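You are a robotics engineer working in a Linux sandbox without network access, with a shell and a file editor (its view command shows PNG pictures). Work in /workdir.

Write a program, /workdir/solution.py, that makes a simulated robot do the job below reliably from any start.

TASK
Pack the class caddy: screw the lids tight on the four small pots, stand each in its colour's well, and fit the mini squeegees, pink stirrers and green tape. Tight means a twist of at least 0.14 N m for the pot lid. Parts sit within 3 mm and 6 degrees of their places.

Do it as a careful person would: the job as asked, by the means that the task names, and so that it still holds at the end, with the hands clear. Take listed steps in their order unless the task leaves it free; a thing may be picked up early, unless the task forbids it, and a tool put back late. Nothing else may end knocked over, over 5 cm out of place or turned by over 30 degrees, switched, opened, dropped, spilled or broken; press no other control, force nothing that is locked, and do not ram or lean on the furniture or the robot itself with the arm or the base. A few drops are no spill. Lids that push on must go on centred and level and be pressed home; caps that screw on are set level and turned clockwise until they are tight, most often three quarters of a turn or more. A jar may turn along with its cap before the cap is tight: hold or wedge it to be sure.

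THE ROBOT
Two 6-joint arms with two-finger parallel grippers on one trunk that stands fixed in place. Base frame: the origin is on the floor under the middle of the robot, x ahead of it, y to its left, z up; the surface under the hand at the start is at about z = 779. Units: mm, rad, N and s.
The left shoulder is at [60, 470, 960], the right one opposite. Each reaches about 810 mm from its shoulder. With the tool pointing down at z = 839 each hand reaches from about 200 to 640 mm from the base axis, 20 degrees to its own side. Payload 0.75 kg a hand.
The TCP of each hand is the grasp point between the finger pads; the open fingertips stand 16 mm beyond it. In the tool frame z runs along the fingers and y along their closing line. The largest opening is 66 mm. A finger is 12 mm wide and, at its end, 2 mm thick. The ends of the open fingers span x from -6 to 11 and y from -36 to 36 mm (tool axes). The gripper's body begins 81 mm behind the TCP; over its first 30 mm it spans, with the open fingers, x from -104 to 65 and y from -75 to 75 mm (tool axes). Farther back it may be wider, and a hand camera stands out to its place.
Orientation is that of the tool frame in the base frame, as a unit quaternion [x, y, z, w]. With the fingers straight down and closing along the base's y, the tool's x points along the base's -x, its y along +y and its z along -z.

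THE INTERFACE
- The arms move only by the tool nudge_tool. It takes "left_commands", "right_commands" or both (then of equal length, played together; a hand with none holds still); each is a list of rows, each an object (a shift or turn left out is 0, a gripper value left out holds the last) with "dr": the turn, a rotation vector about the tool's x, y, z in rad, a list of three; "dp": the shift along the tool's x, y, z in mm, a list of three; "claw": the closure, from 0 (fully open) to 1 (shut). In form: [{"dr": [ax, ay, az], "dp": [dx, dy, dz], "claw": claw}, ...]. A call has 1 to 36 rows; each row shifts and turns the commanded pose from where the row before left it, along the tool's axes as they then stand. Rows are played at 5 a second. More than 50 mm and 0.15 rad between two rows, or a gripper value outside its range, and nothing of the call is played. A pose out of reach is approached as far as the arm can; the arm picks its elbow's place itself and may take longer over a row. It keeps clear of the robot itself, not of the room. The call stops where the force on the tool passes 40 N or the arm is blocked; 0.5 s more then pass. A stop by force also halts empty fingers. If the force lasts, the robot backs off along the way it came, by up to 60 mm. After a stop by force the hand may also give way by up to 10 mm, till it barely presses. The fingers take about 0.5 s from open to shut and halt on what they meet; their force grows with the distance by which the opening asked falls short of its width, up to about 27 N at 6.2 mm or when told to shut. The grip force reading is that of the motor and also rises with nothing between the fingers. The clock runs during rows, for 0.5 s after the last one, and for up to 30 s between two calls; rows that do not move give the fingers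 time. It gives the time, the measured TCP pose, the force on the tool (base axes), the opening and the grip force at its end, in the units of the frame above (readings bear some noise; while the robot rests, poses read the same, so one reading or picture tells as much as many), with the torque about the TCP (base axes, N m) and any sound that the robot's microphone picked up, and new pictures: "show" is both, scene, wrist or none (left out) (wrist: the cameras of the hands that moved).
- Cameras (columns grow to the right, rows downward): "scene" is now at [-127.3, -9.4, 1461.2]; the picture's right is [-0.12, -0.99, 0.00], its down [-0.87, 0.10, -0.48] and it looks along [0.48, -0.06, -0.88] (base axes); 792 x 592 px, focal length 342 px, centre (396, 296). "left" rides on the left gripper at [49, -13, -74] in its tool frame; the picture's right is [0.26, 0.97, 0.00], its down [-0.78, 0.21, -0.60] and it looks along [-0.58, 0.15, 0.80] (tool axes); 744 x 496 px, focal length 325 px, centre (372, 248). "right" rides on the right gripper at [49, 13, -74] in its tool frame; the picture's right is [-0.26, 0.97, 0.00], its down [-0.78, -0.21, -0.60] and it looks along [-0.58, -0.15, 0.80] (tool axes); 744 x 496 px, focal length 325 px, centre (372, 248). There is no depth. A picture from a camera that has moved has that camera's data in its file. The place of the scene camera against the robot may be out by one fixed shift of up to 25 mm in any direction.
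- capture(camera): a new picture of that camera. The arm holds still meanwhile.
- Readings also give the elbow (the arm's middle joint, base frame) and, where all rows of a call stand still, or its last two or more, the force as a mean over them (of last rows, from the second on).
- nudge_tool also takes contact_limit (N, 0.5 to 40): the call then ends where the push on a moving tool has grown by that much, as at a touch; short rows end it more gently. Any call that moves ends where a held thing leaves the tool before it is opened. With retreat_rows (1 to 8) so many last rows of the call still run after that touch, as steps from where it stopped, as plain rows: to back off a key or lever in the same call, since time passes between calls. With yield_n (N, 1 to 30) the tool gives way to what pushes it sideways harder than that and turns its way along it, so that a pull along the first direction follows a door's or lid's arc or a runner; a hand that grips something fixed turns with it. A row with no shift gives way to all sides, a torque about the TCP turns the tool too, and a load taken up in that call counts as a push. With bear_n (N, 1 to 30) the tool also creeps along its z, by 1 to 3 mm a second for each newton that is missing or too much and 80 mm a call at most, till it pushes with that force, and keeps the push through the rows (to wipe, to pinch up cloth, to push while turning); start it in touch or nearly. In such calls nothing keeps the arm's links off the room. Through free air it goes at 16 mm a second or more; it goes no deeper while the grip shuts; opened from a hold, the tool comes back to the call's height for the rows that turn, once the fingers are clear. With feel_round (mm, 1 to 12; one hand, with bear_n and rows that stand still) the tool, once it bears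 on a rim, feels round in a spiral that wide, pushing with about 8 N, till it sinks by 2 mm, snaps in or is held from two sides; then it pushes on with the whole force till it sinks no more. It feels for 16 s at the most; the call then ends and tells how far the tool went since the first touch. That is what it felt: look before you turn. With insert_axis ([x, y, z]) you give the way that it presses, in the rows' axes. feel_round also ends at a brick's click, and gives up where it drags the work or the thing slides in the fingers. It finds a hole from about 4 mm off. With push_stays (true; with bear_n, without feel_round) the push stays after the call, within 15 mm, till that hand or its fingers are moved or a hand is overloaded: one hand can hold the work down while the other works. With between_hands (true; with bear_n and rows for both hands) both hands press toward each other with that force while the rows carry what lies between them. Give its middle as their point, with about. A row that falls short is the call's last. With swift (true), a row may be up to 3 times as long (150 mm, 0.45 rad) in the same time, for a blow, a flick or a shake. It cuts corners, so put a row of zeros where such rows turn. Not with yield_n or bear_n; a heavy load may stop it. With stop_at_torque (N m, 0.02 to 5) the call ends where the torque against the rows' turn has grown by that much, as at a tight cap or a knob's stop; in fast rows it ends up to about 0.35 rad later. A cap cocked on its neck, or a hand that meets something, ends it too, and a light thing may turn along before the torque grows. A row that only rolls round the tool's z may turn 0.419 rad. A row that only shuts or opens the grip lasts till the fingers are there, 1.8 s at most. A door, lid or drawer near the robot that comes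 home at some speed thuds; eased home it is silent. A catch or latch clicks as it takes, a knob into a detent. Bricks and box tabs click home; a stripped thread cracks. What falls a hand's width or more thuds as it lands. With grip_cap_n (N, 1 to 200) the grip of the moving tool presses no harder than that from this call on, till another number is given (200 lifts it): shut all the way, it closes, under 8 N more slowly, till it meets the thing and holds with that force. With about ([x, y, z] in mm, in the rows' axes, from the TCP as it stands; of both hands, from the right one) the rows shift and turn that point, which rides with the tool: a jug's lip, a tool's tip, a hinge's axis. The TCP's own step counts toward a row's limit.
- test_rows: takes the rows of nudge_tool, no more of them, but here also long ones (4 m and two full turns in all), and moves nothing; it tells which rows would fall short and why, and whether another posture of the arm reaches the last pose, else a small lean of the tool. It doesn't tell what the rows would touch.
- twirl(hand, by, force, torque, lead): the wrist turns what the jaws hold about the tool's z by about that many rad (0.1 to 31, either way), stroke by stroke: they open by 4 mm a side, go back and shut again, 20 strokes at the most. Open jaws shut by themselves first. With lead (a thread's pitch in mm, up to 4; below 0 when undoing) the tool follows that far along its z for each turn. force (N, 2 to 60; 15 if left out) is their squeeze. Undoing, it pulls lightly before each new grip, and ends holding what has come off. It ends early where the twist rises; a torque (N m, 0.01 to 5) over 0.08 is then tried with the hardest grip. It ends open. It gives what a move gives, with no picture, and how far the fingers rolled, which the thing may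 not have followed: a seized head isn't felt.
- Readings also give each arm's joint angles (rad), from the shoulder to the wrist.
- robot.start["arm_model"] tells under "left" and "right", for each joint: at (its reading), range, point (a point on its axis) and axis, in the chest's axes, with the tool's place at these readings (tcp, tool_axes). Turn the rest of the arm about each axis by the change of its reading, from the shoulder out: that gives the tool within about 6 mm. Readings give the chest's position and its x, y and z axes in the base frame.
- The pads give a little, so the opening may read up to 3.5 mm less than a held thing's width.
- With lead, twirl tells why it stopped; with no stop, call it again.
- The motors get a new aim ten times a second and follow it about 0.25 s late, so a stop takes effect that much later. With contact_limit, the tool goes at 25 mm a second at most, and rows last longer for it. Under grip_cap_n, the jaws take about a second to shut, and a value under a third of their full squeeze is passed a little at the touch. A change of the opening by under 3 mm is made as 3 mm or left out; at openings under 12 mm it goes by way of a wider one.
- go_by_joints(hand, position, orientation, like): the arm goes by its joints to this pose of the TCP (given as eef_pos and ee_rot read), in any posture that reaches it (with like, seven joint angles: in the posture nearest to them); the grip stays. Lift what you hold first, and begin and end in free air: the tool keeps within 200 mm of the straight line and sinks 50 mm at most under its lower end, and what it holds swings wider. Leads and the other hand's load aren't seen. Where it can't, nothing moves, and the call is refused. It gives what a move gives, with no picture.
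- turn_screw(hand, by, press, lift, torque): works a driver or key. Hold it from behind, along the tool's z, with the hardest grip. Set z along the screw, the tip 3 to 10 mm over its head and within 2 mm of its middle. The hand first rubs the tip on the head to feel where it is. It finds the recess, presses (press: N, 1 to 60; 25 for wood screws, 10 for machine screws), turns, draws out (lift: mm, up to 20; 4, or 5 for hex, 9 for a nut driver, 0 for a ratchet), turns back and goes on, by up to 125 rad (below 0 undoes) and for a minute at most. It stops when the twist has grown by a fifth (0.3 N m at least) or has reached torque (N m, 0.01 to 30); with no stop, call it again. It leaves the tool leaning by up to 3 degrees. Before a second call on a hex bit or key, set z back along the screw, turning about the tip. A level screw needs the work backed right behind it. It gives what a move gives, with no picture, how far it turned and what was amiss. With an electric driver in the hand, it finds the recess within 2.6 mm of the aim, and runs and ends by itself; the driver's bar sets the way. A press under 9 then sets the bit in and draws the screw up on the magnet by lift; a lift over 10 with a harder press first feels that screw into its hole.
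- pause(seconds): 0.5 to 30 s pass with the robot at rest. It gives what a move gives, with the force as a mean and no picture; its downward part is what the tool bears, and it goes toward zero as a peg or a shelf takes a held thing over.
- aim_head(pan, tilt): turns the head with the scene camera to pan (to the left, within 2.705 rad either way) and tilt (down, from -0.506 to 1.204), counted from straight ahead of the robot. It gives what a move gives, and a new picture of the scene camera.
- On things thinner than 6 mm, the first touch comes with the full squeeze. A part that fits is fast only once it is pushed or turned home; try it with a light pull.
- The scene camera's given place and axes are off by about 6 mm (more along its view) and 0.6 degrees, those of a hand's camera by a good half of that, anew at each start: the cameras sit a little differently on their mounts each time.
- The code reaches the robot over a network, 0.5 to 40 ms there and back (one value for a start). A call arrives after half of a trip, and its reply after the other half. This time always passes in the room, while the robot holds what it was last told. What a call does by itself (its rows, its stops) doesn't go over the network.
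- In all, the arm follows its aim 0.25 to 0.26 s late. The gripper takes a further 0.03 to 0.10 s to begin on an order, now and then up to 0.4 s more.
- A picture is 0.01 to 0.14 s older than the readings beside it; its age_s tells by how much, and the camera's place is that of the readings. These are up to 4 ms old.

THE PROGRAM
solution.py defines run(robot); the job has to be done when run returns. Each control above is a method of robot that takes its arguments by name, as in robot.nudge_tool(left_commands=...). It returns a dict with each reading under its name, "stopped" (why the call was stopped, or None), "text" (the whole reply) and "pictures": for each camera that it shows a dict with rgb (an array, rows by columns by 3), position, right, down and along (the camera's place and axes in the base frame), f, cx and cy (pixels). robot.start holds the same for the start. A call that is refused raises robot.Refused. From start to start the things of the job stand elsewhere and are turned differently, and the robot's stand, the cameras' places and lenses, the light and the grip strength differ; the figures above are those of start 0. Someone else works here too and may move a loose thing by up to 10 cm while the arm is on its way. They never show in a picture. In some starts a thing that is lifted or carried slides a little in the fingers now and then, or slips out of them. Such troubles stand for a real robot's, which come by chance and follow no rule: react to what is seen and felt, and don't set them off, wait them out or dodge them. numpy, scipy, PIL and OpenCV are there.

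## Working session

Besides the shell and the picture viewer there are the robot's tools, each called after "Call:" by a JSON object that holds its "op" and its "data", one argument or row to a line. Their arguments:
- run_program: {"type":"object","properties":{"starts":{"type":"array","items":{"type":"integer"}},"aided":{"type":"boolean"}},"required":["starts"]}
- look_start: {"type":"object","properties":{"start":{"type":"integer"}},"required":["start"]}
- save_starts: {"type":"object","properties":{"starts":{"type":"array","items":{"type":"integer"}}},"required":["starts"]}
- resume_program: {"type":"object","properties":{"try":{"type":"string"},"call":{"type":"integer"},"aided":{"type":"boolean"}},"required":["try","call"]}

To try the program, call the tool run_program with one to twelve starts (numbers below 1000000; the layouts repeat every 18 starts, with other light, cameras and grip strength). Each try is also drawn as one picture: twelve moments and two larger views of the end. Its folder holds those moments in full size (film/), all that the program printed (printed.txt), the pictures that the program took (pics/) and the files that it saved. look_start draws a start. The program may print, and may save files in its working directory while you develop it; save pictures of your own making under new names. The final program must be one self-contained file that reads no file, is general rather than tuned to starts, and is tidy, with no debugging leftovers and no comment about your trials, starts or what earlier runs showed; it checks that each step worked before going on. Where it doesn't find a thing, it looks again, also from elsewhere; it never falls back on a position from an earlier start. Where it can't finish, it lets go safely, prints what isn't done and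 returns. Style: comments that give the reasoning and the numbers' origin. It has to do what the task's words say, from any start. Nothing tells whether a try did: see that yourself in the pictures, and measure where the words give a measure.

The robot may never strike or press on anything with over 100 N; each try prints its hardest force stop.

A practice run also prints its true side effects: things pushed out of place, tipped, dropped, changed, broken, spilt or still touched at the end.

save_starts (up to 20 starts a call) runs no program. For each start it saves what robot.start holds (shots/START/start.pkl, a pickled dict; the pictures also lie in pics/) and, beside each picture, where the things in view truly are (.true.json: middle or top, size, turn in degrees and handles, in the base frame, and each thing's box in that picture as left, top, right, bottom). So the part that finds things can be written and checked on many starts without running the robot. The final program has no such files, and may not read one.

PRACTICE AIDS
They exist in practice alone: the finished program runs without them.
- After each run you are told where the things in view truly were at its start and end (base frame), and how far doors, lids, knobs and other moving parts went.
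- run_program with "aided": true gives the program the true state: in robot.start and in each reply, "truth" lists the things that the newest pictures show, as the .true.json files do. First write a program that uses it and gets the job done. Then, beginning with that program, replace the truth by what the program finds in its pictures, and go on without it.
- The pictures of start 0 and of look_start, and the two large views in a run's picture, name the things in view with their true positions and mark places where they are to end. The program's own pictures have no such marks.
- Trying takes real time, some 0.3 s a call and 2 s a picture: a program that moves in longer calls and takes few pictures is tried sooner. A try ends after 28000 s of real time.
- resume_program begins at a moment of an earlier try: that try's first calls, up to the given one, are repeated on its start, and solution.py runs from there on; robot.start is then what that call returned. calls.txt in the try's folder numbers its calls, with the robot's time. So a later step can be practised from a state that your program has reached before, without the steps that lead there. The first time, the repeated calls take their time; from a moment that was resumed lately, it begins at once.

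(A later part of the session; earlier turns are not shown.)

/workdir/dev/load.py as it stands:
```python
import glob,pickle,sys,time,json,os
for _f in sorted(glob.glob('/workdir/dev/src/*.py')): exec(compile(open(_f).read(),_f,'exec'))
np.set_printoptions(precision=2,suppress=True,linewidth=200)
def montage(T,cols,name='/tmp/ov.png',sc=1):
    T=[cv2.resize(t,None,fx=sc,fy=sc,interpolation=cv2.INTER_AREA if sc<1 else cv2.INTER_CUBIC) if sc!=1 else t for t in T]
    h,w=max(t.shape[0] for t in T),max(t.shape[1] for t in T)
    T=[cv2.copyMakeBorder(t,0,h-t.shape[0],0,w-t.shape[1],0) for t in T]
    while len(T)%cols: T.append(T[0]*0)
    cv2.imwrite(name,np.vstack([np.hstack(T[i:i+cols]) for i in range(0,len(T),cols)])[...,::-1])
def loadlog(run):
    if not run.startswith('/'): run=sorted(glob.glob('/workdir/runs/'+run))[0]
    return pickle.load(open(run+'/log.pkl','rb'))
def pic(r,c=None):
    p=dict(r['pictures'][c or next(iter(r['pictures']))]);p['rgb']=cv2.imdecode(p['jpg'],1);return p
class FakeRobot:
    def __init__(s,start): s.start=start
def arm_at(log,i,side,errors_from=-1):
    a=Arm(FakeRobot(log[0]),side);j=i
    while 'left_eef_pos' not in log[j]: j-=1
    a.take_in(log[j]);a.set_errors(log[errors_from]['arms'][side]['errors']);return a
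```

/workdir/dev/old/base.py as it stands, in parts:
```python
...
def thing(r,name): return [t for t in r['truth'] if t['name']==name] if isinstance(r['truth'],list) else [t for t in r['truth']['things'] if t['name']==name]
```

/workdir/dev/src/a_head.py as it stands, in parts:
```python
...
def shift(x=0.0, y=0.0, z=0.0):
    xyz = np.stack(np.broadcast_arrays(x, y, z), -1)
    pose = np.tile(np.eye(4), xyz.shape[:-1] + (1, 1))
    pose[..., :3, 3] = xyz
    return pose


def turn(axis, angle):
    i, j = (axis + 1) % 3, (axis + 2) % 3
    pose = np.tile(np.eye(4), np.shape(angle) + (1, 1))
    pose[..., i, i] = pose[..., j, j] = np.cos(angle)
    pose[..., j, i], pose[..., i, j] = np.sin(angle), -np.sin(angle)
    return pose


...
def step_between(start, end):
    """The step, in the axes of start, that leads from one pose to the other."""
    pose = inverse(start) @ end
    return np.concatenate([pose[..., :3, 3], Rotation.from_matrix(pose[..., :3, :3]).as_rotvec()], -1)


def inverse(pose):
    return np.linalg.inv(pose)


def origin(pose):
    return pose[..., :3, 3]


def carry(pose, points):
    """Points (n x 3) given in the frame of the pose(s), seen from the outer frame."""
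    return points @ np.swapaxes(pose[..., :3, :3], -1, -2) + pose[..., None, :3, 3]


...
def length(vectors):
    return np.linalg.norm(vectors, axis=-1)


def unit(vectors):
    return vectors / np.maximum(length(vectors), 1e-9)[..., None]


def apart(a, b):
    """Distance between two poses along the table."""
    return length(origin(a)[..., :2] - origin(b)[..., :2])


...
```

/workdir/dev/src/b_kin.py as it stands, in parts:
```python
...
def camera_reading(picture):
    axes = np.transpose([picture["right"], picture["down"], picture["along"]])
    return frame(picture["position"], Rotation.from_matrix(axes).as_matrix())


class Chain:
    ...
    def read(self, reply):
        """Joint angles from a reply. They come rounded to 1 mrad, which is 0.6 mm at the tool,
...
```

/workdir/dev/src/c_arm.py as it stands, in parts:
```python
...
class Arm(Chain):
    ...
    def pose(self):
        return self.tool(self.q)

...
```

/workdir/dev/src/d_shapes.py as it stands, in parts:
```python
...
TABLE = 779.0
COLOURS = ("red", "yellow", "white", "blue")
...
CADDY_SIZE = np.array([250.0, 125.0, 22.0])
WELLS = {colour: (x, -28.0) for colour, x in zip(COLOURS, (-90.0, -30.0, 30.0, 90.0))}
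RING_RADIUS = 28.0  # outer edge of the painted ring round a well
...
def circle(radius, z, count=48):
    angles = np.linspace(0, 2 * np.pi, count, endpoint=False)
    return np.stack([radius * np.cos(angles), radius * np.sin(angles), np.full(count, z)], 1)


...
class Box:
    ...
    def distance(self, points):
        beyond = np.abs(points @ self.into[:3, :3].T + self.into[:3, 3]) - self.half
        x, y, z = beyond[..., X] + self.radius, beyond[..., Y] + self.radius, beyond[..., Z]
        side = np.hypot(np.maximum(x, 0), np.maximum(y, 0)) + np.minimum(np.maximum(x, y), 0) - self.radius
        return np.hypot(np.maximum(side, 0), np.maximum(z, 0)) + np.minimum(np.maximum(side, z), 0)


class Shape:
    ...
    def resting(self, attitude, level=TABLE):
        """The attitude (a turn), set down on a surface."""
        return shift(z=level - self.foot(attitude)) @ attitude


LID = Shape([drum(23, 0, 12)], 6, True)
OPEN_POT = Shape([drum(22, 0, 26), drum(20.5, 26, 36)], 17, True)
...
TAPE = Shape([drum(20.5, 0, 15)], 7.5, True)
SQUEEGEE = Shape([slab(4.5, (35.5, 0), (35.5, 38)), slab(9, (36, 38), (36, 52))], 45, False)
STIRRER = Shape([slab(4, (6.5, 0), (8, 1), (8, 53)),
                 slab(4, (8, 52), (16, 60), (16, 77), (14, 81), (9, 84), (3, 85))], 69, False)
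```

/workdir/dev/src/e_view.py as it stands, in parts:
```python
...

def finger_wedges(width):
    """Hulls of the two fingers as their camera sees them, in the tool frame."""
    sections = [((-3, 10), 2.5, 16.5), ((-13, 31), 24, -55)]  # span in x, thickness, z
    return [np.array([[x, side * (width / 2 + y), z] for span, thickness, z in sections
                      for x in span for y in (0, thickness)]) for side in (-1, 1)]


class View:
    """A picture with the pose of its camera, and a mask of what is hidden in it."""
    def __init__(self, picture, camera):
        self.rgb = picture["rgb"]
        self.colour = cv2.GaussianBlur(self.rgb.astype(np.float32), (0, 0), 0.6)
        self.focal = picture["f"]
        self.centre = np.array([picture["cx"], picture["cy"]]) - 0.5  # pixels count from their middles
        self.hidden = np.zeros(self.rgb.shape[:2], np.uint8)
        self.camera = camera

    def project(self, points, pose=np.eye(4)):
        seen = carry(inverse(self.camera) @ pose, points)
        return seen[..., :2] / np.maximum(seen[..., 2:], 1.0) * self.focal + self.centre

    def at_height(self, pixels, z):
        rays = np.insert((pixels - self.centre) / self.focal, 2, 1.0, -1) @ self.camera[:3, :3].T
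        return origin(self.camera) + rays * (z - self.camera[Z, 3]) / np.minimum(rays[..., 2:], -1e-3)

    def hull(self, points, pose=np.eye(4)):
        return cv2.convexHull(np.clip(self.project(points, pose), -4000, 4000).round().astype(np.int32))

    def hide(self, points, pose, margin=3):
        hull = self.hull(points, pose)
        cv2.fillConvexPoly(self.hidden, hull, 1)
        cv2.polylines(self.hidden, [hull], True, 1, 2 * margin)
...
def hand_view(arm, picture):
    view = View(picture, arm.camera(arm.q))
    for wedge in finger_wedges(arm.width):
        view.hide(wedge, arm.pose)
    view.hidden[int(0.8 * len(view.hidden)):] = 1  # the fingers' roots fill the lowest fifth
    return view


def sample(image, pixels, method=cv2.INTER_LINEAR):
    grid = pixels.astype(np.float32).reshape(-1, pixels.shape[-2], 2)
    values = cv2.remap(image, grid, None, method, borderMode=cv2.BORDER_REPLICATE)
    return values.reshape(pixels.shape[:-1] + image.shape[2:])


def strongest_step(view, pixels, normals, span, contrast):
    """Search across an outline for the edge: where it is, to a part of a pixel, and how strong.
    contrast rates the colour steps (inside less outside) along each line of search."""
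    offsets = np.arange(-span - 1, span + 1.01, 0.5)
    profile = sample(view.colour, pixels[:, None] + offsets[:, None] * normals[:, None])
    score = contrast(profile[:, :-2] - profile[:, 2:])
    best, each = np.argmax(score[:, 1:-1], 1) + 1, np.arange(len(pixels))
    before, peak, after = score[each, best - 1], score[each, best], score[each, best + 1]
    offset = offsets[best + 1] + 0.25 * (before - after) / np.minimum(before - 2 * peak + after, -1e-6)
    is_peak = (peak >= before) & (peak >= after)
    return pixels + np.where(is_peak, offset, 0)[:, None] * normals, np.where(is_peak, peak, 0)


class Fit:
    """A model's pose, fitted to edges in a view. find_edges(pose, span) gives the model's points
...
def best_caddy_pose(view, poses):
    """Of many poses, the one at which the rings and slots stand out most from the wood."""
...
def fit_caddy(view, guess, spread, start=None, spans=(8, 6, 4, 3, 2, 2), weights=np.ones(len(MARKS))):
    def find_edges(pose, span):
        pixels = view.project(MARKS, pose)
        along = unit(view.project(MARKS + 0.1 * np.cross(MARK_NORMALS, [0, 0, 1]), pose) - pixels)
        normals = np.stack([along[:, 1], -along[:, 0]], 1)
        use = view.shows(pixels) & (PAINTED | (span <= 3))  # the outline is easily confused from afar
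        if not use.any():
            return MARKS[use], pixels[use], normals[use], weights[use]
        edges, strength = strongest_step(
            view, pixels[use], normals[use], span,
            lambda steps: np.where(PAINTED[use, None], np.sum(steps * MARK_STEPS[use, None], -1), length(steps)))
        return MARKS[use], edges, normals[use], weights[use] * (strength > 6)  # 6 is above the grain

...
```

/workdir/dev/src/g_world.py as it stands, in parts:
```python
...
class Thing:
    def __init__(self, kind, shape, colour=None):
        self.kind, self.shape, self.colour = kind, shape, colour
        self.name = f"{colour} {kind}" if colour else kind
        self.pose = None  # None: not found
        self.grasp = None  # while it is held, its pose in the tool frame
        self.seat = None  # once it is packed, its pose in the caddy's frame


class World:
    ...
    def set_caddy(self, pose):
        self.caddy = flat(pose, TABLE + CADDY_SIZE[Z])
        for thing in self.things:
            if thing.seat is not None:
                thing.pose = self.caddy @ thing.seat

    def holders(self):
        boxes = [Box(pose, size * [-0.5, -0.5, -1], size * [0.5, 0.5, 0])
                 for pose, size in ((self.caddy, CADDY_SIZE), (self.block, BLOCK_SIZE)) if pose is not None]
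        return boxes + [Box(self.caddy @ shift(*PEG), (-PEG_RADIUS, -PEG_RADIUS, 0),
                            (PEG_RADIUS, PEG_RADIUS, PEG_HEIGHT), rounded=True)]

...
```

```bash
cd /workdir; cat > /tmp/a.py <<'E'
exec(open('/workdir/dev/load.py').read())
T=[]
for run in ['016_start0','017_start1','020_start104','020_start107']:
    L=loadlog(run)
    for r in L:
        if r['name']=='aim_head':
            T.append(pic(r,'scene')['rgb']);print(run,r['pictures']['scene']['f'],r['pictures']['scene']['position'])
            if run=='016_start0':
                for t in r['truth']: print(t)
            break
montage(T,2)
E
python3 /tmp/a.py
```

```text
016_start0 342.4 [-116.4    0.  1471.2]
{'name': 'class caddy', 'centre': [438.0, 44.0, 800.0], 'size': [250.0, 125.0, 42.0], 'yaw': -97.0, 'tilt': 0, 'foot_top_z': [779.0, 821.0]}
{'name': 'red paste pot', 'centre': [280.0, 167.0, 797.0], 'size': [44.0, 44.0, 36.0], 'yaw': 171.0, 'tilt': 0, 'foot_top_z': [779.0, 815.0]}
{'name': 'yellow paste pot', 'centre': [415.0, 285.0, 797.0], 'size': [44.0, 44.0, 36.0], 'yaw': -96.0, 'tilt': 0, 'foot_top_z': [779.0, 815.0]}
{'name': 'white paste pot', 'centre': [312.0, 288.0, 797.0], 'size': [44.0, 44.0, 36.0], 'yaw': -155.0, 'tilt': 0, 'foot_top_z': [779.0, 815.0]}
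{'name': 'blue paste pot', 'centre': [489.0, 253.0, 797.0], 'size': [44.0, 44.0, 36.0], 'yaw': -1.0, 'tilt': 0, 'foot_top_z': [779.0, 815.0]}
{'name': 'mini squeegee', 'centre': [400.0, -193.0, 810.0], 'size': [36.0, 9.0, 52.0], 'yaw': -100.0, 'tilt': 0, 'foot_top_z': [784.0, 836.0]}
{'name': 'paddle stirrer', 'centre': [390.0, -249.0, 826.0], 'size': [16.0, 4.0, 85.0], 'yaw': -100.0, 'tilt': 0, 'foot_top_z': [784.0, 869.0]}
{'name': 'mini squeegee', 'centre': [449.0, -202.0, 810.0], 'size': [36.0, 9.0, 52.0], 'yaw': -100.0, 'tilt': 0, 'foot_top_z': [784.0, 836.0]}
{'name': 'paddle stirrer', 'centre': [439.0, -258.0, 826.0], 'size': [16.0, 4.0, 85.0], 'yaw': -100.0, 'tilt': 0, 'foot_top_z': [784.0, 869.0]}
{'name': 'green tape roll', 'centre': [266.0, -225.0, 786.0], 'size': [41.0, 41.0, 15.0], 'yaw': -122.0, 'tilt': 0, 'foot_top_z': [779.0, 794.0]}
{'name': 'pot lid', 'centre': [281.0, 90.0, 785.0], 'size': [46.0, 46.0, 12.0], 'yaw': -164.0, 'tilt': 0, 'foot_top_z': [779.0, 791.0]}
{'name': 'pot lid', 'centre': [219.0, -5.0, 785.0], 'size': [46.0, 46.0, 12.0], 'yaw': -126.0, 'tilt': 0, 'foot_top_z': [779.0, 791.0]}
{'name': 'pot lid', 'centre': [235.0, 234.0, 785.0], 'size': [46.0, 46.0, 12.0], 'yaw': 173.0, 'tilt': 0, 'foot_top_z': [779.0, 791.0]}
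{'name': 'pot lid', 'centre': [279.0, -95.0, 785.0], 'size': [46.0, 46.0, 12.0], 'yaw': -61.0, 'tilt': 0, 'foot_top_z': [779.0, 791.0]}
{'name': 'drying block', 'centre': [421.0, -221.0, 793.0], 'size': [104.0, 90.0, 29.0], 'yaw': -100.0, 'tilt': 0, 'foot_top_z': [779.0, 808.0]}
{'name': 'screen transfer', 'centre': [703.0, -450.0, 789.0], 'corners': [[850.0, -678.0, 789.0], [850.0, -221.0, 789.0], [556.0, -221.0, 789.0], [556.0, -678.0, 789.0]], 'top_z': 789.0, 'own_corners': [[556.0, -221.0, 789.0], [556.0, -678.0, 789.0], [850.0, -678.0, 789.0], [850.0, -221.0, 789.0]], 'lies_open': 0.99}
017_start1 320.9 [-116.3   -0.1 1471.3]
020_start104 347.4 [-116.2    0.  1471.4]
020_start107 310.4 [-116.4   -0.1 1471.3]
```

View /tmp/ov.png

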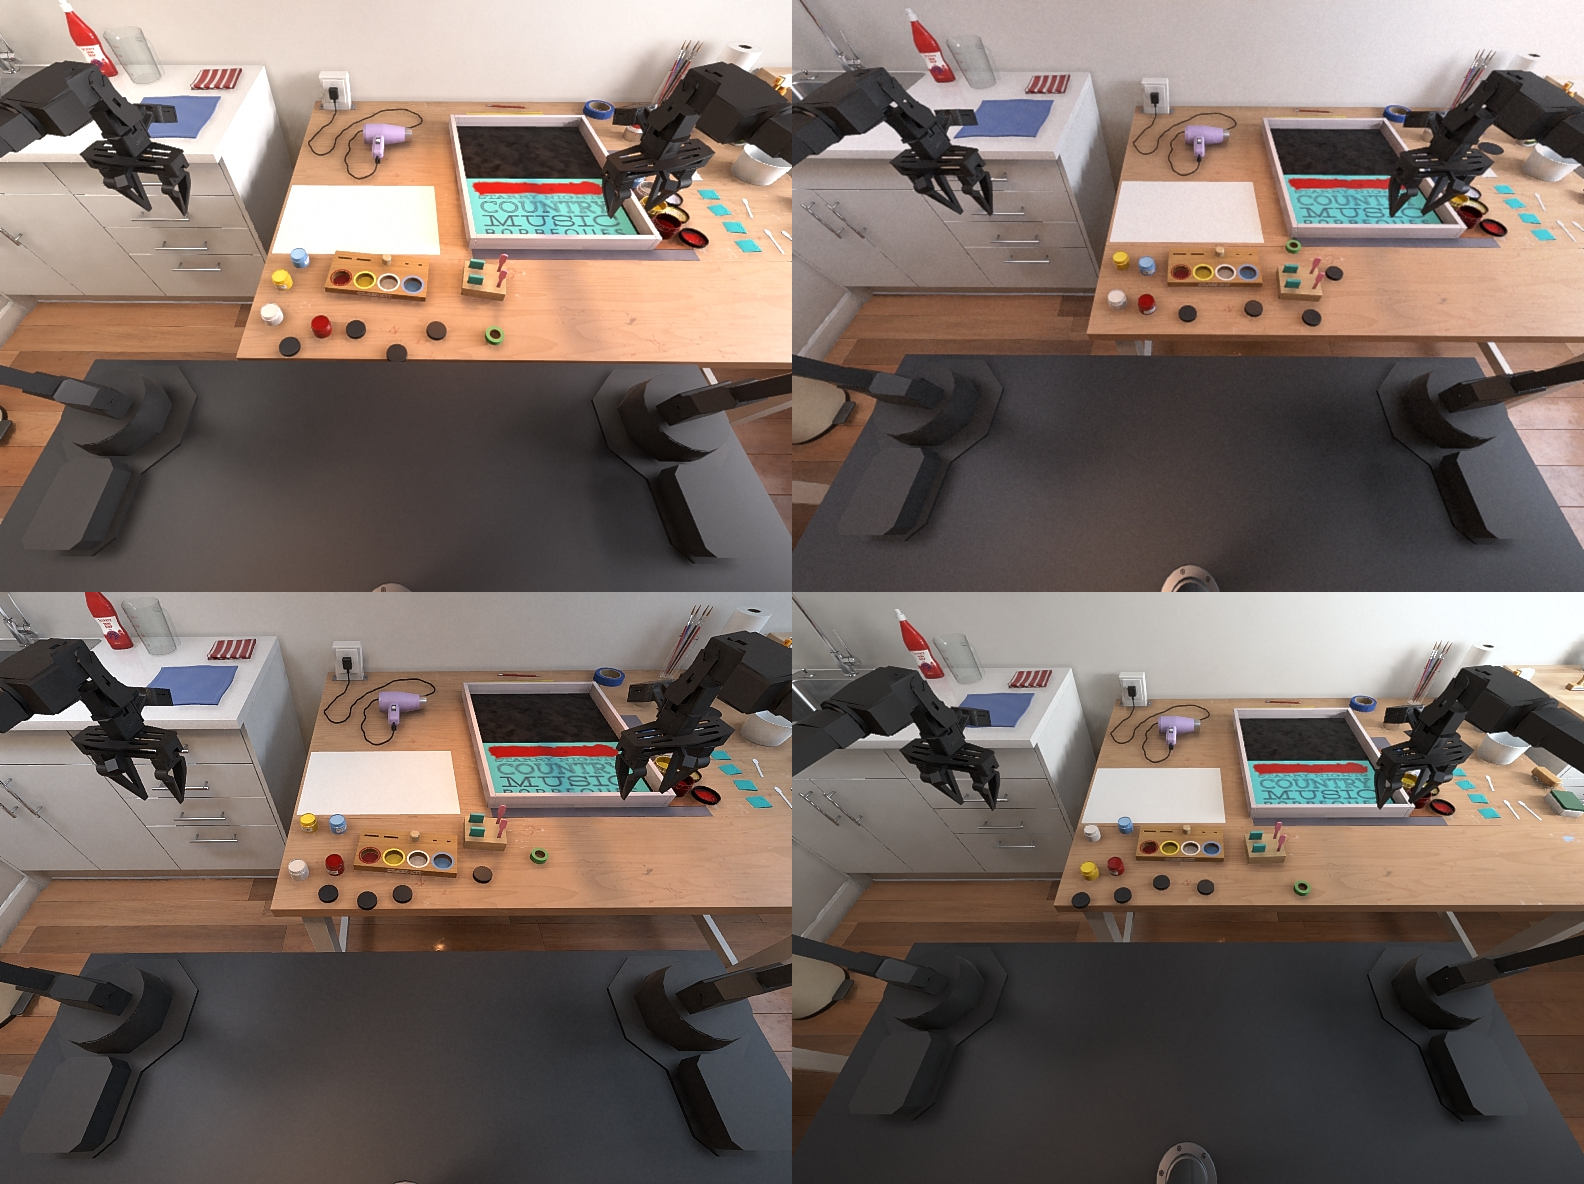

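```bash
cd /workdir; cat > /tmp/a.py <<'E'
exec(open('/workdir/dev/load.py').read())
T=[]
for run in ['020_start105','020_start108']:
    L=loadlog(run)
    for i,r in enumerate(L):
        if 'target' in r:
            T.append(pic(r)['rgb']);print(run,i,r['target'][:2],end='; ')
montage(T[:25],5,sc=0.5)
E
python3 /tmp/a.py
```

```text
020_start105 66 ('pot', 'red'); 020_start105 68 ('pot', 'yellow'); 020_start105 70 ('pot', 'white'); 020_start105 72 ('pot', 'blue'); 020_start105 74 ('lid', None); 020_start105 77 ('lid', None); 020_start105 79 ('lid', None); 020_start105 83 ('lid', None); 020_start105 87 ('squeegee', None); 020_start105 91 ('squeegee', None); 020_start105 94 ('stirrer', None); 020_start105 96 ('stirrer', None); 020_start105 99 ('tape', None); 020_start108 58 ('pot', 'red'); 020_start108 60 ('pot', 'yellow'); 020_start108 62 ('pot', 'white'); 020_start108 64 ('pot', 'blue'); 020_start108 66 ('lid', None); 020_start108 70 ('lid', None); 020_start108 73 ('lid', None); 020_start108 75 ('lid', None); 020_start108 77 ('squeegee', None); 020_start108 81 ('squeegee', None); 020_start108 84 ('stirrer', None); 020_start108 87 ('stirrer', None); 020_start108 90 ('tape', None); 
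```

View /tmp/ov.png

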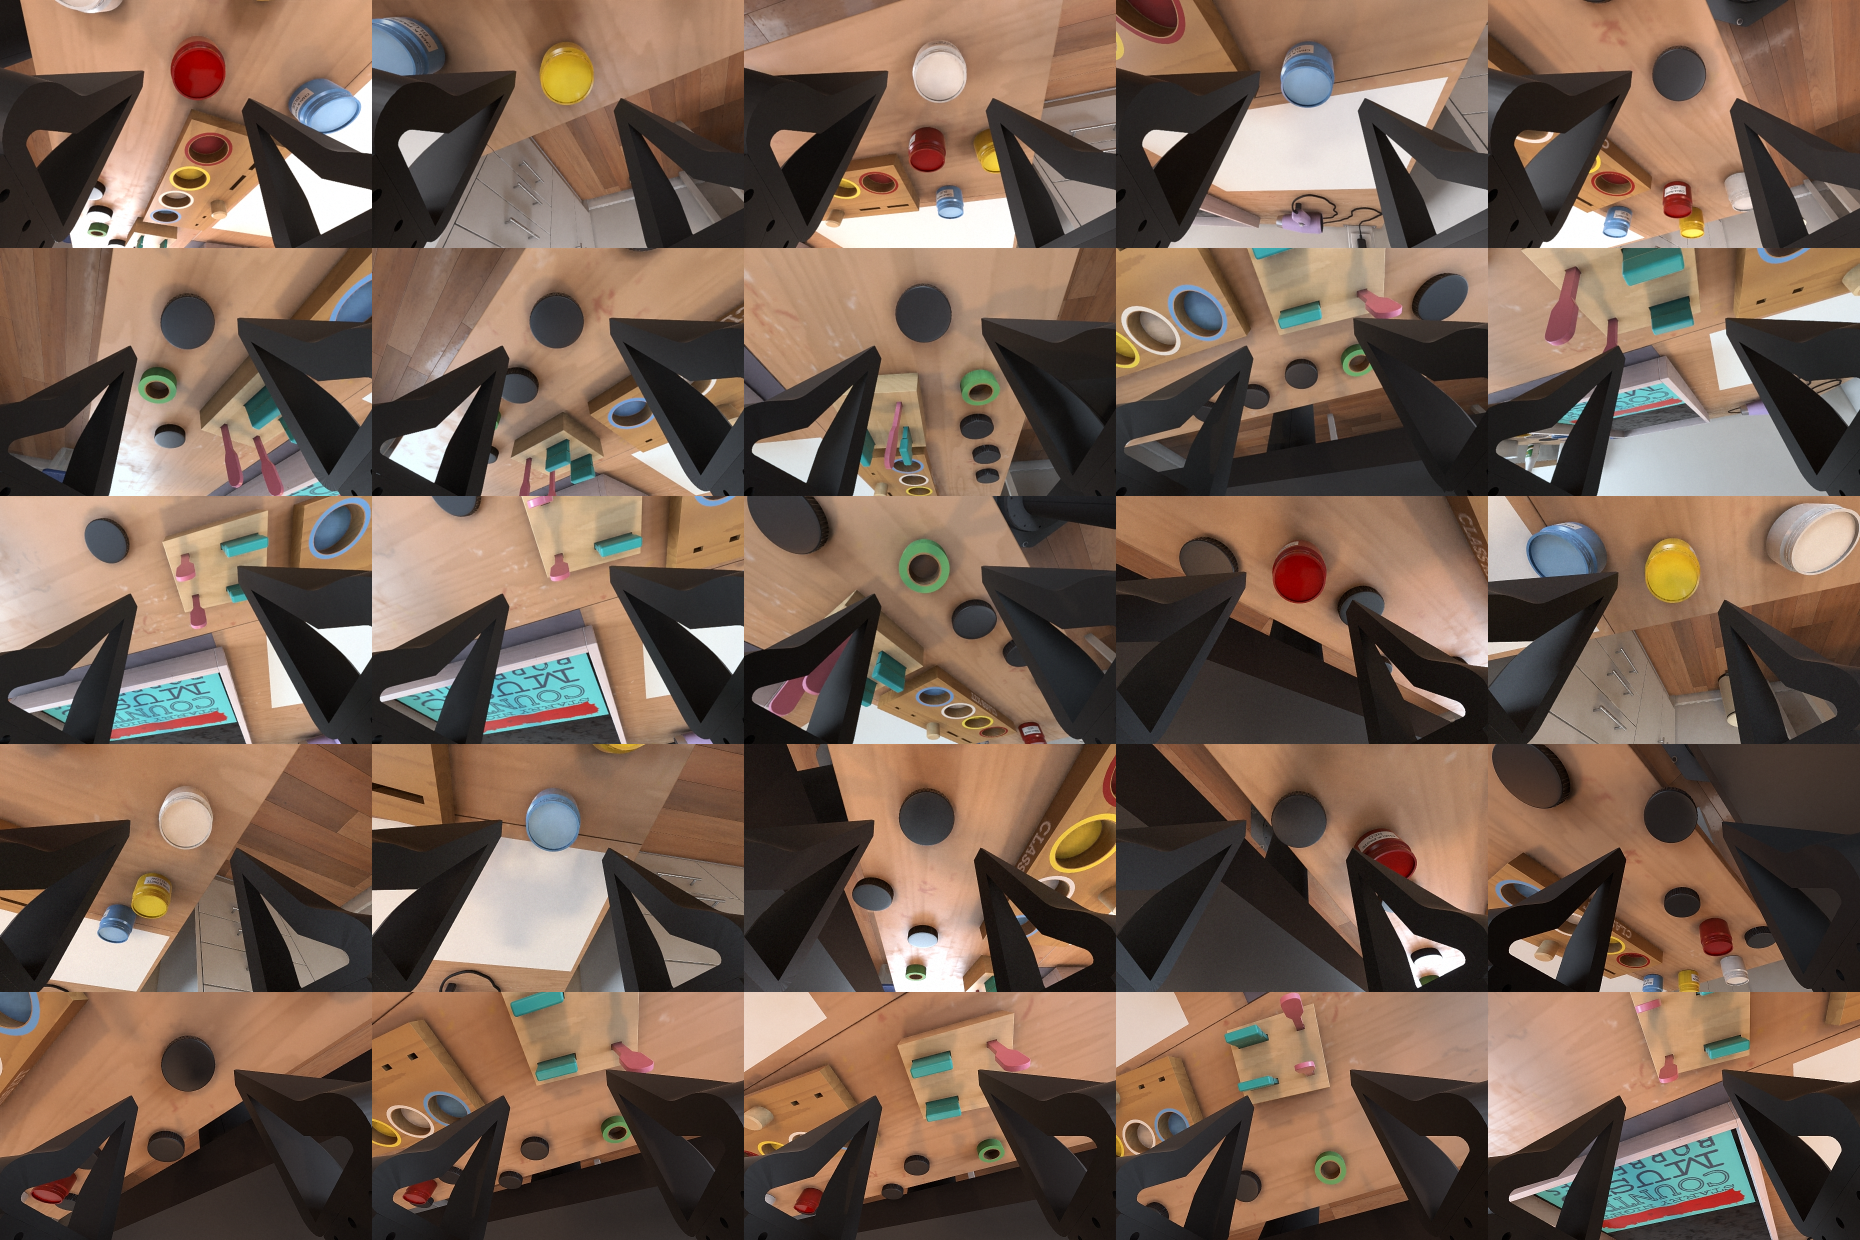

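```bash
cd /workdir; cat > dev/data.py <<'E'
exec(open('/workdir/dev/load.py').read())
RUNS=['016_start0','017_start1','017_start2','017_start3','017_start8']+['020_start%d'%i for i in range(104,111)]
def true_things(T):
    out=[]
    for t in T:
        n=t['name']
        k=('lid',LID) if 'pot lid' in n else (n.split()[0],OPEN_POT) if 'paste pot' in n else ('squeegee',SQUEEGEE) if 'mini squeegee' in n else ('stirrer',STIRRER) if 'paddle' in n else ('tape',TAPE) if 'green tape' in n else None
        if k: out.append((k[0],k[1],shift(t['centre'][0],t['centre'][1],t['foot_top_z'][0]+k[1].grip_height)@turn(Z,np.radians(t['yaw']))))
    return out
def true_caddy(T):
    c=[t for t in T if 'caddy' in t['name']][0];return shift(*c['centre'][:2],801)@turn(Z,np.radians(c['yaw']))
def head_entry(L): return next(r for r in L if r['name']=='aim_head')
E
cat > /tmp/a.py <<'E'
exec(open('/workdir/dev/data.py').read())
import collections
def wood_of(view):
    t=np.log(view.colour[::4,::4]+12).reshape(-1,3); u=t[:,0]-t[:,1]; v=t[:,2]-t[:,1]
    m=(u>0.1)&(u<0.5)&(v<-0.1)&(v>-0.5)&(t[:,1]>np.log(90))&(t[:,0]<np.log(260))
    return np.median(np.c_[u,v,t.mean(1)][m],0),m.mean()
S=collections.defaultdict(list)
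for run in RUNS:
    L=loadlog(run);r=head_entry(L);T=true_things(r['truth'])
    p=pic(r,'scene');v=View(p,camera_reading(p));C=true_caddy(r['truth'])
    rng=np.random.default_rng(0);st=best_caddy_pose(v,C@shift(rng.uniform(-30,30,3000),rng.uniform(-30,30,3000)))
    f=fit_caddy(v,C,[30,30,10,.01,.01,.02],st,spans=(2,2,2));v.camera=C@inverse(f.pose)@v.camera
    views=[('scene',v)]
    W=[]
    for i,r in enumerate(L):
        if 'target' in r:
            side=next(iter(r['pictures']));a=arm_at(L,i,side);hv=hand_view(a,pic(r));hv.camera=C@inverse(L[-1]['world']['caddy'] if 'world' in L[-1] else r['world']['caddy'] if 'world' in r else C)@hv.camera;views.append((side,hv))
    for nm,v in views:
        w,fr=wood_of(v);W.append(np.r_[w,fr])
        t=np.log(v.colour+12);F=np.dstack([t[...,0]-t[...,1],t[...,2]-t[...,1],t.mean(2)])-w
        for k,sh,P in T:
            d=carry(inverse(v.camera)@P,np.zeros((1,3)))[0]
            if nm!='scene' and (d[2]>170 or d[2]<50): continue
            pts=sh.parts[-1] if not sh.is_round else sh.points
            m=np.zeros(v.hidden.shape,np.uint8);c=pts.mean(0);cv2.fillConvexPoly(m,v.hull((pts-c)*(0.5 if k!='tape' else 0.9)+c,P),1);m&=1-v.hidden
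            if k=='tape': m&=F[...,0]<-0.3
            if k=='stirrer': m&=F[...,1]>0.15
            if k=='squeegee': m&=F[...,0]<-0.4
            if m.sum()>3: S[k,nm=='scene'].append(np.median(F[m>0],0))
    W=np.array(W);print(run,'scene wood',W[0],'hand',W[1:].min(0) if len(W)>1 else '',W[1:].max(0) if len(W)>1 else '')
for k in sorted(S): a=np.array(S[k]);print(k,len(a),'lo',np.percentile(a,2,0),'med',np.median(a,0),'hi',np.percentile(a,98,0))
E
python3 /tmp/a.py
```

```text
016_start0 scene wood [ 0.3  -0.26  5.04  0.19] hand [ 0.26 -0.28  4.86  0.19] [ 0.3  -0.24  5.23  0.53]
017_start1 scene wood [ 0.26 -0.2   5.01  0.17] hand [ 0.26 -0.28  4.77  0.33] [ 0.32 -0.23  5.22  0.58]
017_start2 scene wood [ 0.23 -0.27  4.86  0.21] hand [ 0.21 -0.3   4.91  0.08] [ 0.26 -0.22  5.2   0.53]
017_start3 scene wood [ 0.25 -0.27  4.98  0.22] hand [ 0.24 -0.3   4.93  0.24] [ 0.29 -0.24  5.19  0.58]
017_start8 scene wood [ 0.2  -0.18  4.95  0.4 ] hand [ 0.25 -0.39  4.94  0.25] [ 0.35 -0.3   5.16  0.54]
020_start104 scene wood [ 0.28 -0.23  4.92  0.19] hand [ 0.27 -0.31  4.84  0.34] [ 0.34 -0.22  5.13  0.55]
020_start105 scene wood [ 0.28 -0.24  4.96  0.23] hand [ 0.2  -0.24  4.88  0.3 ] [ 0.29 -0.2   5.13  0.52]
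020_start106 scene wood [ 0.22 -0.18  4.97  0.15] hand [ 0.25 -0.24  4.85  0.36] [ 0.27 -0.19  5.14  0.52]
020_start107 scene wood [ 0.21 -0.21  5.01  0.13] hand [ 0.23 -0.28  4.76  0.3 ] [ 0.31 -0.22  5.05  0.56]
020_start108 scene wood [ 0.24 -0.21  5.    0.22] hand [ 0.27 -0.29  4.81  0.32] [ 0.32 -0.23  5.07  0.54]
020_start109 scene wood [ 0.24 -0.22  5.04  0.18] hand [ 0.23 -0.24  4.78  0.34] [ 0.26 -0.19  5.19  0.56]
020_start110 scene wood [ 0.28 -0.26  4.89  0.25] hand [ 0.24 -0.29  4.9   0.3 ] [ 0.3  -0.23  5.03  0.55]
('blue', False) 23 lo [-0.48  0.29 -0.23] med [-0.43  0.37  0.24] hi [-0.38  0.43  0.5 ]
('blue', True) 12 lo [-0.44  0.23  0.04] med [-0.42  0.36  0.27] hi [-0.29  0.39  0.51]
('lid', False) 79 lo [-0.32  0.14 -1.07] med [-0.2   0.23 -0.8 ] hi [-0.09  0.32 -0.27]
('lid', True) 48 lo [-0.21 -0.   -1.02] med [-0.1   0.17 -0.74] hi [ 0.05  0.25 -0.47]
('red', False) 20 lo [ 0.59  0.02 -1.63] med [ 1.76  0.12 -1.35] hi [ 2.29  0.25 -0.81]
('red', True) 12 lo [ 0.88 -0.13 -1.14] med [ 1.31  0.05 -0.98] hi [ 1.51  0.13 -0.85]
('squeegee', False) 68 lo [-1.15  0.11 -0.7 ] med [-0.99  0.2  -0.19] hi [-0.78  0.26 -0.02]
('squeegee', True) 24 lo [-1.   -0.01 -0.61] med [-0.82  0.14 -0.32] hi [-0.61  0.19  0.01]
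('stirrer', False) 68 lo [ 0.12  0.2  -0.47] med [ 0.3   0.3  -0.16] hi [0.41 0.43 0.15]
('stirrer', True) 24 lo [ 0.3   0.17 -0.29] med [ 0.37  0.27 -0.22] hi [0.48 0.34 0.16]
('tape', False) 21 lo [-0.66 -0.31 -0.93] med [-0.61 -0.21 -0.12] hi [-0.44 -0.09  0.1 ]
('tape', True) 12 lo [-0.44 -0.39 -0.24] med [-0.41 -0.18 -0.02] hi [-0.35 -0.12  0.25]
('white', False) 22 lo [-0.25  0.14  0.  ] med [-0.18  0.18  0.46] hi [-0.14  0.22  0.53]
('white', True) 12 lo [-0.26  0.12  0.24] med [-0.19  0.17  0.49] hi [-0.15  0.2   0.63]
('yellow', False) 21 lo [-0.16 -1.06 -0.32] med [-0.09 -0.93  0.  ] hi [-0.   -0.73  0.18]
('yellow', True) 12 lo [-0.14 -0.85 -0.11] med [-0.08 -0.73  0.08] hi [-0.03 -0.43  0.33]
```

```bash
cd /workdir; cat > dev/src/f_sight.py <<'E'


# ---------------------------------------------------------------------------------------------
# Seeing the loose things
# ---------------------------------------------------------------------------------------------

# Bounds on log(red / green), log(blue / green) and log brightness, each less that of the wood in
# the same picture, which takes out the cameras' colour cast and exposure.
TONES = {"red": ((0.55, -0.35, -9), (9, 0.45, -0.3)), "yellow": ((-0.3, -9, -9), (0.15, -0.33, 9)),
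         "white": ((-0.29, 0.08, -0.2), (-0.08, 0.29, 9)), "blue": ((-0.65, 0.18, -0.7), (-0.25, 9, 9)),
         "lid": ((-0.42, -0.08, -9), (0.12, 0.42, -0.28)), "tape": ((-0.9, -0.6, -9), (-0.24, -0.02, 9)),
         "squeegee": ((-9, -0.08, -9), (-0.45, 0.36, 9)), "stirrer": ((0.06, 0.12, -0.95), (0.75, 0.55, 0.4))}


def outline(view, shape, poses, count, floor):
    """For each part of a shape: points spread evenly along its outline in the view, their pixels,
    the outward normals, and which of them show (those below floor are inside a holder)."""
    directions = circle(1, 0, count)[:, :2].T
    extents = [view.project(part, poses) @ directions for part in shape.parts]
    for part, extent in zip(shape.parts, extents):
        corners = part[np.argmax(extent, -2)]
        sides = np.diff(view.project(np.concatenate([corners, corners[:, :1]], 1), poses), axis=1)
        ends = np.cumsum(length(sides), 1)
        along = ends[:, -1:] * (np.arange(count) + 0.5) / count
        side = np.arange(len(poses))[:, None], np.sum(ends[:, None] < along[..., None], -1)
        share = ((ends[side] - along) / np.maximum(length(sides)[side], 1e-9))[..., None]
        points = share * corners[side] + (1 - share) * np.roll(corners, -1, 1)[side]
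        pixels = view.project(points, poses)
        shows = view.shows(pixels) & (carry(poses, points)[..., Z] > floor)
        for other in extents:
            if other is not extent:
                shows &= np.any(pixels @ directions > other.max(1)[:, None], -1)
        yield points, pixels, unit(sides[side])[..., ::-1] * [1, -1], shows


def match(view, thing, poses, floor=0.0):
    """How well a thing would fit at each pose, up to 1: its colour just inside its outline and
    not just outside. What cannot be seen counts as a weak fit."""
    scores = []
    for batch in np.array_split(poses, len(poses) // 1000 + 1):
        offset = np.maximum(2 * view.focal / length(origin(batch) - origin(view.camera)), 1.2)[:, None, None]
        parts = []
        for tone, (_, pixels, normals, shows) in zip(thing.tones, outline(view, thing.shape, batch, 24, floor)):
            inner, outer = (sample(view.likeness(tone), pixels + k * offset * normals) for k in (-1, 1.3))
            parts.append((np.sum((inner - 0.7 * outer) * shows, 1) + 0.3) / (shows.sum(1) + 2))
        scores.append(np.mean(parts, 0))
    return np.concatenate(scores)


def worth_matching(view, thing, poses):
    """A quick test for many poses: is the thing's colour there at all?"""
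    top = thing.shape.parts[-1]
    probes = 0.7 * top[::len(top) // 8] + 0.3 * top.mean(0)
    return sample(view.likeness(thing.tones[-1]), view.project(probes, poses)).mean(1) > 0.3


def fit_thing(view, thing, guess, spread, start=None, floor=0.0, spans=(9, 6, 4, 3, 2, 2)):
    # The colour's own step says precisely where an edge is, and the likeness that it is the right one.
    images = [np.dstack([view.colour, cv2.GaussianBlur(view.likeness(tone), (0, 0), 1.5)]) for tone in thing.tones]

    def contrast(steps):
        return length(steps[..., :3]) * np.sqrt(np.clip(4 * steps[..., 3], 0, 1))

    def find_edges(pose, span):
        found = []
        for image, part in zip(images, outline(view, thing.shape, pose[None], 96, floor)):
            points, pixels, normals, shows = (column[0] for column in part)
            edges, strength = strongest_step(image, pixels, normals, span, contrast)
            found.append([column[shows] for column in (points, edges, normals, 1.0 * (strength > 3))])
        return [np.concatenate(column) for column in zip(*found)]

    return Fit(view, guess, np.array(spread, float), find_edges, spans, start)


def grid(xs, ys, pitch):
    """Shifts that cover a rectangle."""
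    x, y = np.meshgrid(np.arange(xs[0], xs[1] + 0.01, pitch), np.arange(ys[0], ys[1] + 0.01, pitch))
    return shift(x.ravel(), y.ravel())


def combine(outer, inner):
    """Every pose of one array after every pose of another."""
    return (outer[:, None] @ inner).reshape(-1, 4, 4)


def spins(count):
    return turn(Z, np.arange(count) * 2 * np.pi / count)


TABLE_GRID = grid((180, 760), (-560, 560), 4)  # all of the table that the arms can reach


def find_caddy(view):
    """The caddy anywhere on the table: likely places of its yellow ring, then any turn about those."""
    places = TABLE_GRID @ shift(z=TABLE + CADDY_SIZE[Z])
    ring, beyond = (sample(view.likeness("yellow"), view.project(circle(radius, 0, 16), places)).mean(1)
                    for radius in (RING_RADIUS - 3, RING_RADIUS + 6))
    poses = combine(places[np.argsort(beyond - ring)[:60]], spins(180)) @ inverse(shift(*WELLS["yellow"]))
    return best_caddy_pose(view, poses)
E
python3 - <<'E'
import re
p='/workdir/dev/src/e_view.py';s=open(p).read()
s=s.replace('''        self.camera = camera

    def project''','''        self.camera = camera
        red, green, blue = np.moveaxis(np.log(self.colour + 12), -1, 0)  # 12 keeps grain out of the darks
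        tone = np.dstack([red - green, blue - green, (red + green + blue) / 3])
        is_wood = np.all((tone > WOOD[0]) & (tone < WOOD[1]), -1)
        self.tone = tone - np.median(tone[is_wood] if is_wood.any() else WOOD, 0)
        self.likenesses = {}

    def likeness(self, name):
        """For each pixel, from 0 to 1, whether it has this colour."""
        if name not in self.likenesses:
            low, high = TONES[name]
            inside = np.minimum(self.tone - low, high - self.tone) / [0.1, 0.1, 0.3]
            self.likenesses[name] = np.clip(0.5 + inside.min(-1), 0, 1).astype(np.float32)
        return self.likenesses[name]

    def project''')
tones=open('/workdir/dev/src/f_sight.py').read()
a=tones.index('# Bounds on log');b=tones.index('def outline')
open('/workdir/dev/src/f_sight.py','w').write(tones[:a]+tones[b:])
s=s.replace('def finger_wedges','''# Bounds on a pixel's tone: log(red / green), log(blue / green) and log brightness. For the things
# they count from the wood in the same picture, which takes out colour cast and exposure.
WOOD = np.array([(0.1, -0.5, 4.5), (0.5, -0.1, 5.4)])
'''+tones[tones.index('TONES = '):b]+'def finger_wedges')
s=s.replace('def strongest_step(view, pixels','def strongest_step(image, pixels').replace('profile = sample(view.colour, pixels[:, None]','profile = sample(image, pixels[:, None]').replace('            view, pixels[use], normals[use], span,','            view.colour, pixels[use], normals[use], span,')
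s=s.replace('''    grid = pixels.astype(np.float32).reshape(-1, pixels.shape[-2], 2)
    values = cv2.remap(image, grid, None, method, borderMode=cv2.BORDER_REPLICATE)
    return values.reshape''','''    rows = pixels.astype(np.float32).reshape(-1, pixels.shape[-2], 2)
    values = [cv2.remap(image, batch, None, method, borderMode=cv2.BORDER_REPLICATE)
              for batch in np.array_split(rows, len(rows) // 30000 + 1)]  # remap takes 32767 rows at most
    return np.concatenate(values).reshape''')
open(p,'w').write(s)
p='/workdir/dev/src/g_world.py';s=open(p).read()
s=s.replace('''        self.pose = None  # None: not found
''','''        self.tones = [colour or kind] * len(shape.parts)
        self.pose = None  # None: not found
''')
open(p,'w').write(s)
E
cat >> dev/data.py <<'E'
def mk(k,sh): return Thing('pot',sh,k) if k in COLOURS else Thing(k,sh)
def draw(img,view,thing,pose,floor=0,col=(0,255,0)):
    for _,px,n,sh in outline(view,thing.shape,pose[None],96,floor):
        for p in px[0][sh[0]]: cv2.circle(img,(int(round(p[0])),int(round(p[1]))),0,col,-1)
E
cat > /tmp/a.py <<'E'
exec(open('/workdir/dev/data.py').read())
for run in RUNS:
    L=loadlog(run);r=head_entry(L);T=true_things(r['truth']);t0=time.time()
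    p=pic(r,'scene');v=View(p,camera_reading(p));C=true_caddy(r['truth'])
    st=find_caddy(v);f=fit_caddy(v,st,[20,20,15,.012,.012,.05],spans=(3,2,2,2))
    print(run,'caddy err',step_between(C,f.pose)*[1,1,1,57,57,57],'sup %.2f'%f.support,f.count,'%.1fs'%(time.time()-t0));v.camera=C@inverse(f.pose)@v.camera
    w=World([]);w.set_caddy(C);out=[]
    for k in COLOURS+('lid','tape'):
        TT=[x for x in T if x[0]==k];th=mk(k,TT[0][1])
        P=TABLE_GRID@th.shape.resting(np.eye(4));P=P[worth_matching(v,th,P)];P=P[w.holders()[0].distance(origin(P))>18]
        s=match(v,th,P);res=[]
        for n in range(len(TT)+1):
            b=np.argmax(s);d=min(apart(P[b],x[2]) for x in TT);res.append('%.2f(%s)'%(s[b],'%.0f'%d if d<15 else '@%.0f,%.0f'%tuple(origin(P[b])[:2])));s[apart(P,P[b])<36]=-1
        out.append(k+' '+' '.join(res))
    print('   ',' | '.join(out),'%.1fs'%(time.time()-t0))
E
python3 /tmp/a.py
```

```text
016_start0 caddy err [ 0.16 -2.12 -0.27 -0.2  -0.39 -0.24] sup 0.91 361 0.5s
    red 0.49(1) 0.36(@760,-456) | yellow 0.70(1) 0.13(@380,268) | white 0.71(4) 0.41(@644,448) | blue 0.53(8) 0.45(@752,300) | lid 0.86(2) 0.83(2) 0.67(4) 0.65(3) 0.51(@596,372) | tape 0.82(2) -1.00(@248,-244) 1.9s
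017_start1 caddy err [ 6.64 -0.61  8.27  0.11  0.12 -0.46] sup 0.86 344 0.4s
    red 0.50(2) -1.00(@312,92) | yellow 0.74(1) 0.18(@444,176) | white 0.54(3) 0.48(@588,212) | blue 0.54(5) 0.16(@180,-508) | lid 0.79(4) 0.76(3) 0.73(1) 0.65(3) 0.46(@552,272) | tape 0.87(1) -1.00(@544,-328) 1.5s
017_start2 caddy err [ -5.28 -10.95  19.23  -0.01   0.26  -0.41] sup 0.94 374 0.4s
    red 0.50(2) 0.18(@384,44) | yellow 0.52(7) 0.08(@536,308) | white 0.74(2) 0.47(@656,-96) | blue 0.69(2) 0.25(@180,-508) | lid 0.76(3) 0.72(3) 0.69(1) 0.58(1) 0.52(@672,372) | tape 0.90(3) -1.00(@444,-308) 1.4s
017_start3 caddy err [-0.86  5.14 12.48  0.33 -0.    0.07] sup 0.93 372 0.4s
    red 0.44(4) 0.16(@336,80) | yellow 0.70(2) 0.25(@536,140) | white 0.69(0) 0.46(@636,-236) | blue 0.54(2) 0.22(@612,80) | lid 0.77(4) 0.73(4) 0.62(3) 0.61(4) 0.52(@556,220) | tape 0.77(4) -1.00(@376,-472) 1.5s
017_start8 caddy err [-5.33 21.53 -3.32  1.09  0.56 -1.79] sup 0.51 203 0.4s
    red 0.51(12) 0.14(@360,164) | yellow 0.38(@616,168) 0.25(@640,-252) | white 0.53(@408,80) 0.49(@680,264) | blue 0.33(@400,80) -1.00(@376,64) | lid 0.49(@672,328) 0.44(6) 0.41(@184,-404) 0.41(@180,-304) 0.41(@192,-560) | tape 0.65(@676,-268) 0.32(@572,-272) 1.0s
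020_start104 caddy err [10.44  0.9  19.51  0.42 -0.28 -0.07] sup 0.93 371 0.4s
    red 0.53(1) 0.15(@388,152) | yellow 0.67(2) 0.17(@532,232) | white 0.65(3) 0.48(@640,-140) | blue 0.54(2) 0.33(@728,-304) | lid 0.76(4) 0.76(1) 0.67(2) 0.52(@628,320) 0.51(3) | tape 0.80(4) -1.00(@444,-372) 1.5s
020_start105 caddy err [ 2.56 -3.8  13.95  0.11 -0.42  0.11] sup 0.87 347 0.4s
    red 0.42(7) 0.09(@412,168) | yellow 0.80(3) 0.22(@436,224) | white 0.76(1) 0.48(@640,-144) | blue 0.56(4) 0.28(@640,252) | lid 0.85(2) 0.79(2) 0.72(3) 0.71(4) 0.52(@640,320) | tape 0.91(2) -1.00(@368,-272) 1.6s
020_start106 caddy err [  4.71 -11.17   3.74  -0.15   0.14  -0.44] sup 0.92 366 0.4s
    red 0.54(2) -1.00(@356,236) | yellow 0.86(2) 0.24(@452,320) | white 0.78(3) 0.51(@592,-44) | blue 0.66(3) 0.32(@596,348) | lid 0.90(1) 0.84(1) 0.77(2) 0.75(1) 0.53(@644,420) | tape 0.80(4) -1.00(@444,-252) 1.5s
020_start107 caddy err [ 0.12  7.12  8.72 -0.01 -0.27  0.27] sup 0.87 345 0.4s
    red 0.48(3) -1.00(@416,172) | yellow 0.79(3) 0.18(@380,252) | white 0.53(@636,-96) 0.53(2) | blue 0.69(1) 0.23(@556,184) | lid 0.73(3) 0.69(3) 0.67(3) 0.62(2) 0.51(@624,-232) | tape 0.87(2) -1.00(@344,-328) 1.2s
020_start108 caddy err [-5.26  2.87 22.07  0.37 -0.22 -0.11] sup 0.93 372 0.4s
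    red 0.49(1) 0.35(@760,-460) | yellow 0.70(1) 0.15(@384,264) | white 0.61(0) 0.52(@760,304) | blue 0.63(3) 0.27(@616,-320) | lid 0.87(2) 0.74(2) 0.68(3) 0.68(4) 0.50(@604,372) | tape 0.86(2) 0.12(@424,-200) 1.4s
020_start109 caddy err [ 2.42  1.21  9.92  0.05 -0.08 -0.17] sup 0.86 341 0.4s
    red 0.45(2) -1.00(@320,88) | yellow 0.76(1) 0.22(@444,176) | white 0.66(1) 0.48(@588,-188) | blue 0.61(2) 0.36(@676,-352) | lid 0.80(2) 0.76(1) 0.64(3) 0.62(3) 0.51(@564,272) | tape 0.87(1) -1.00(@536,-324) 1.5s
020_start110 caddy err [ 2.45 -1.51  6.72  0.06  0.05  0.3 ] sup 0.92 366 0.4s
    red 0.51(2) 0.16(@384,48) | yellow 0.58(4) 0.12(@544,312) | white 0.60(4) 0.48(@656,-96) | blue 0.59(2) 0.20(@716,-324) | lid 0.68(1) 0.65(3) 0.63(3) 0.60(5) 0.51(@656,368) | tape 0.83(3) -1.00(@456,-312) 1.3s
```

```bash
cd /workdir; cat > /tmp/a.py <<'E'
exec(open('/workdir/dev/data.py').read())
T=[]
cols={'red':(255,0,0),'yellow':(255,255,0),'white':(255,255,255),'blue':(0,80,255),'lid':(110,110,110),'tape':(0,255,0),'squeegee':(0,255,255),'stirrer':(255,0,255)}
for run in ['017_start8','020_start107','020_start104']:
    L=loadlog(run);r=head_entry(L)
    p=pic(r,'scene');v=View(p,camera_reading(p));C=true_caddy(r['truth']);c=v.project(origin(C)[None])[0].astype(int)
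    m=sum(v.likeness(k)[...,None]*np.array(c_) for k,c_ in cols.items()).clip(0,255).astype(np.uint8)
    sl=np.s_[c[1]-45:c[1]+65,c[0]-120:c[0]+160]
    T+=[v.rgb[sl],m[sl]]
montage(T,2,sc=3.3)
E
python3 /tmp/a.py
```

```text
(no output)
```

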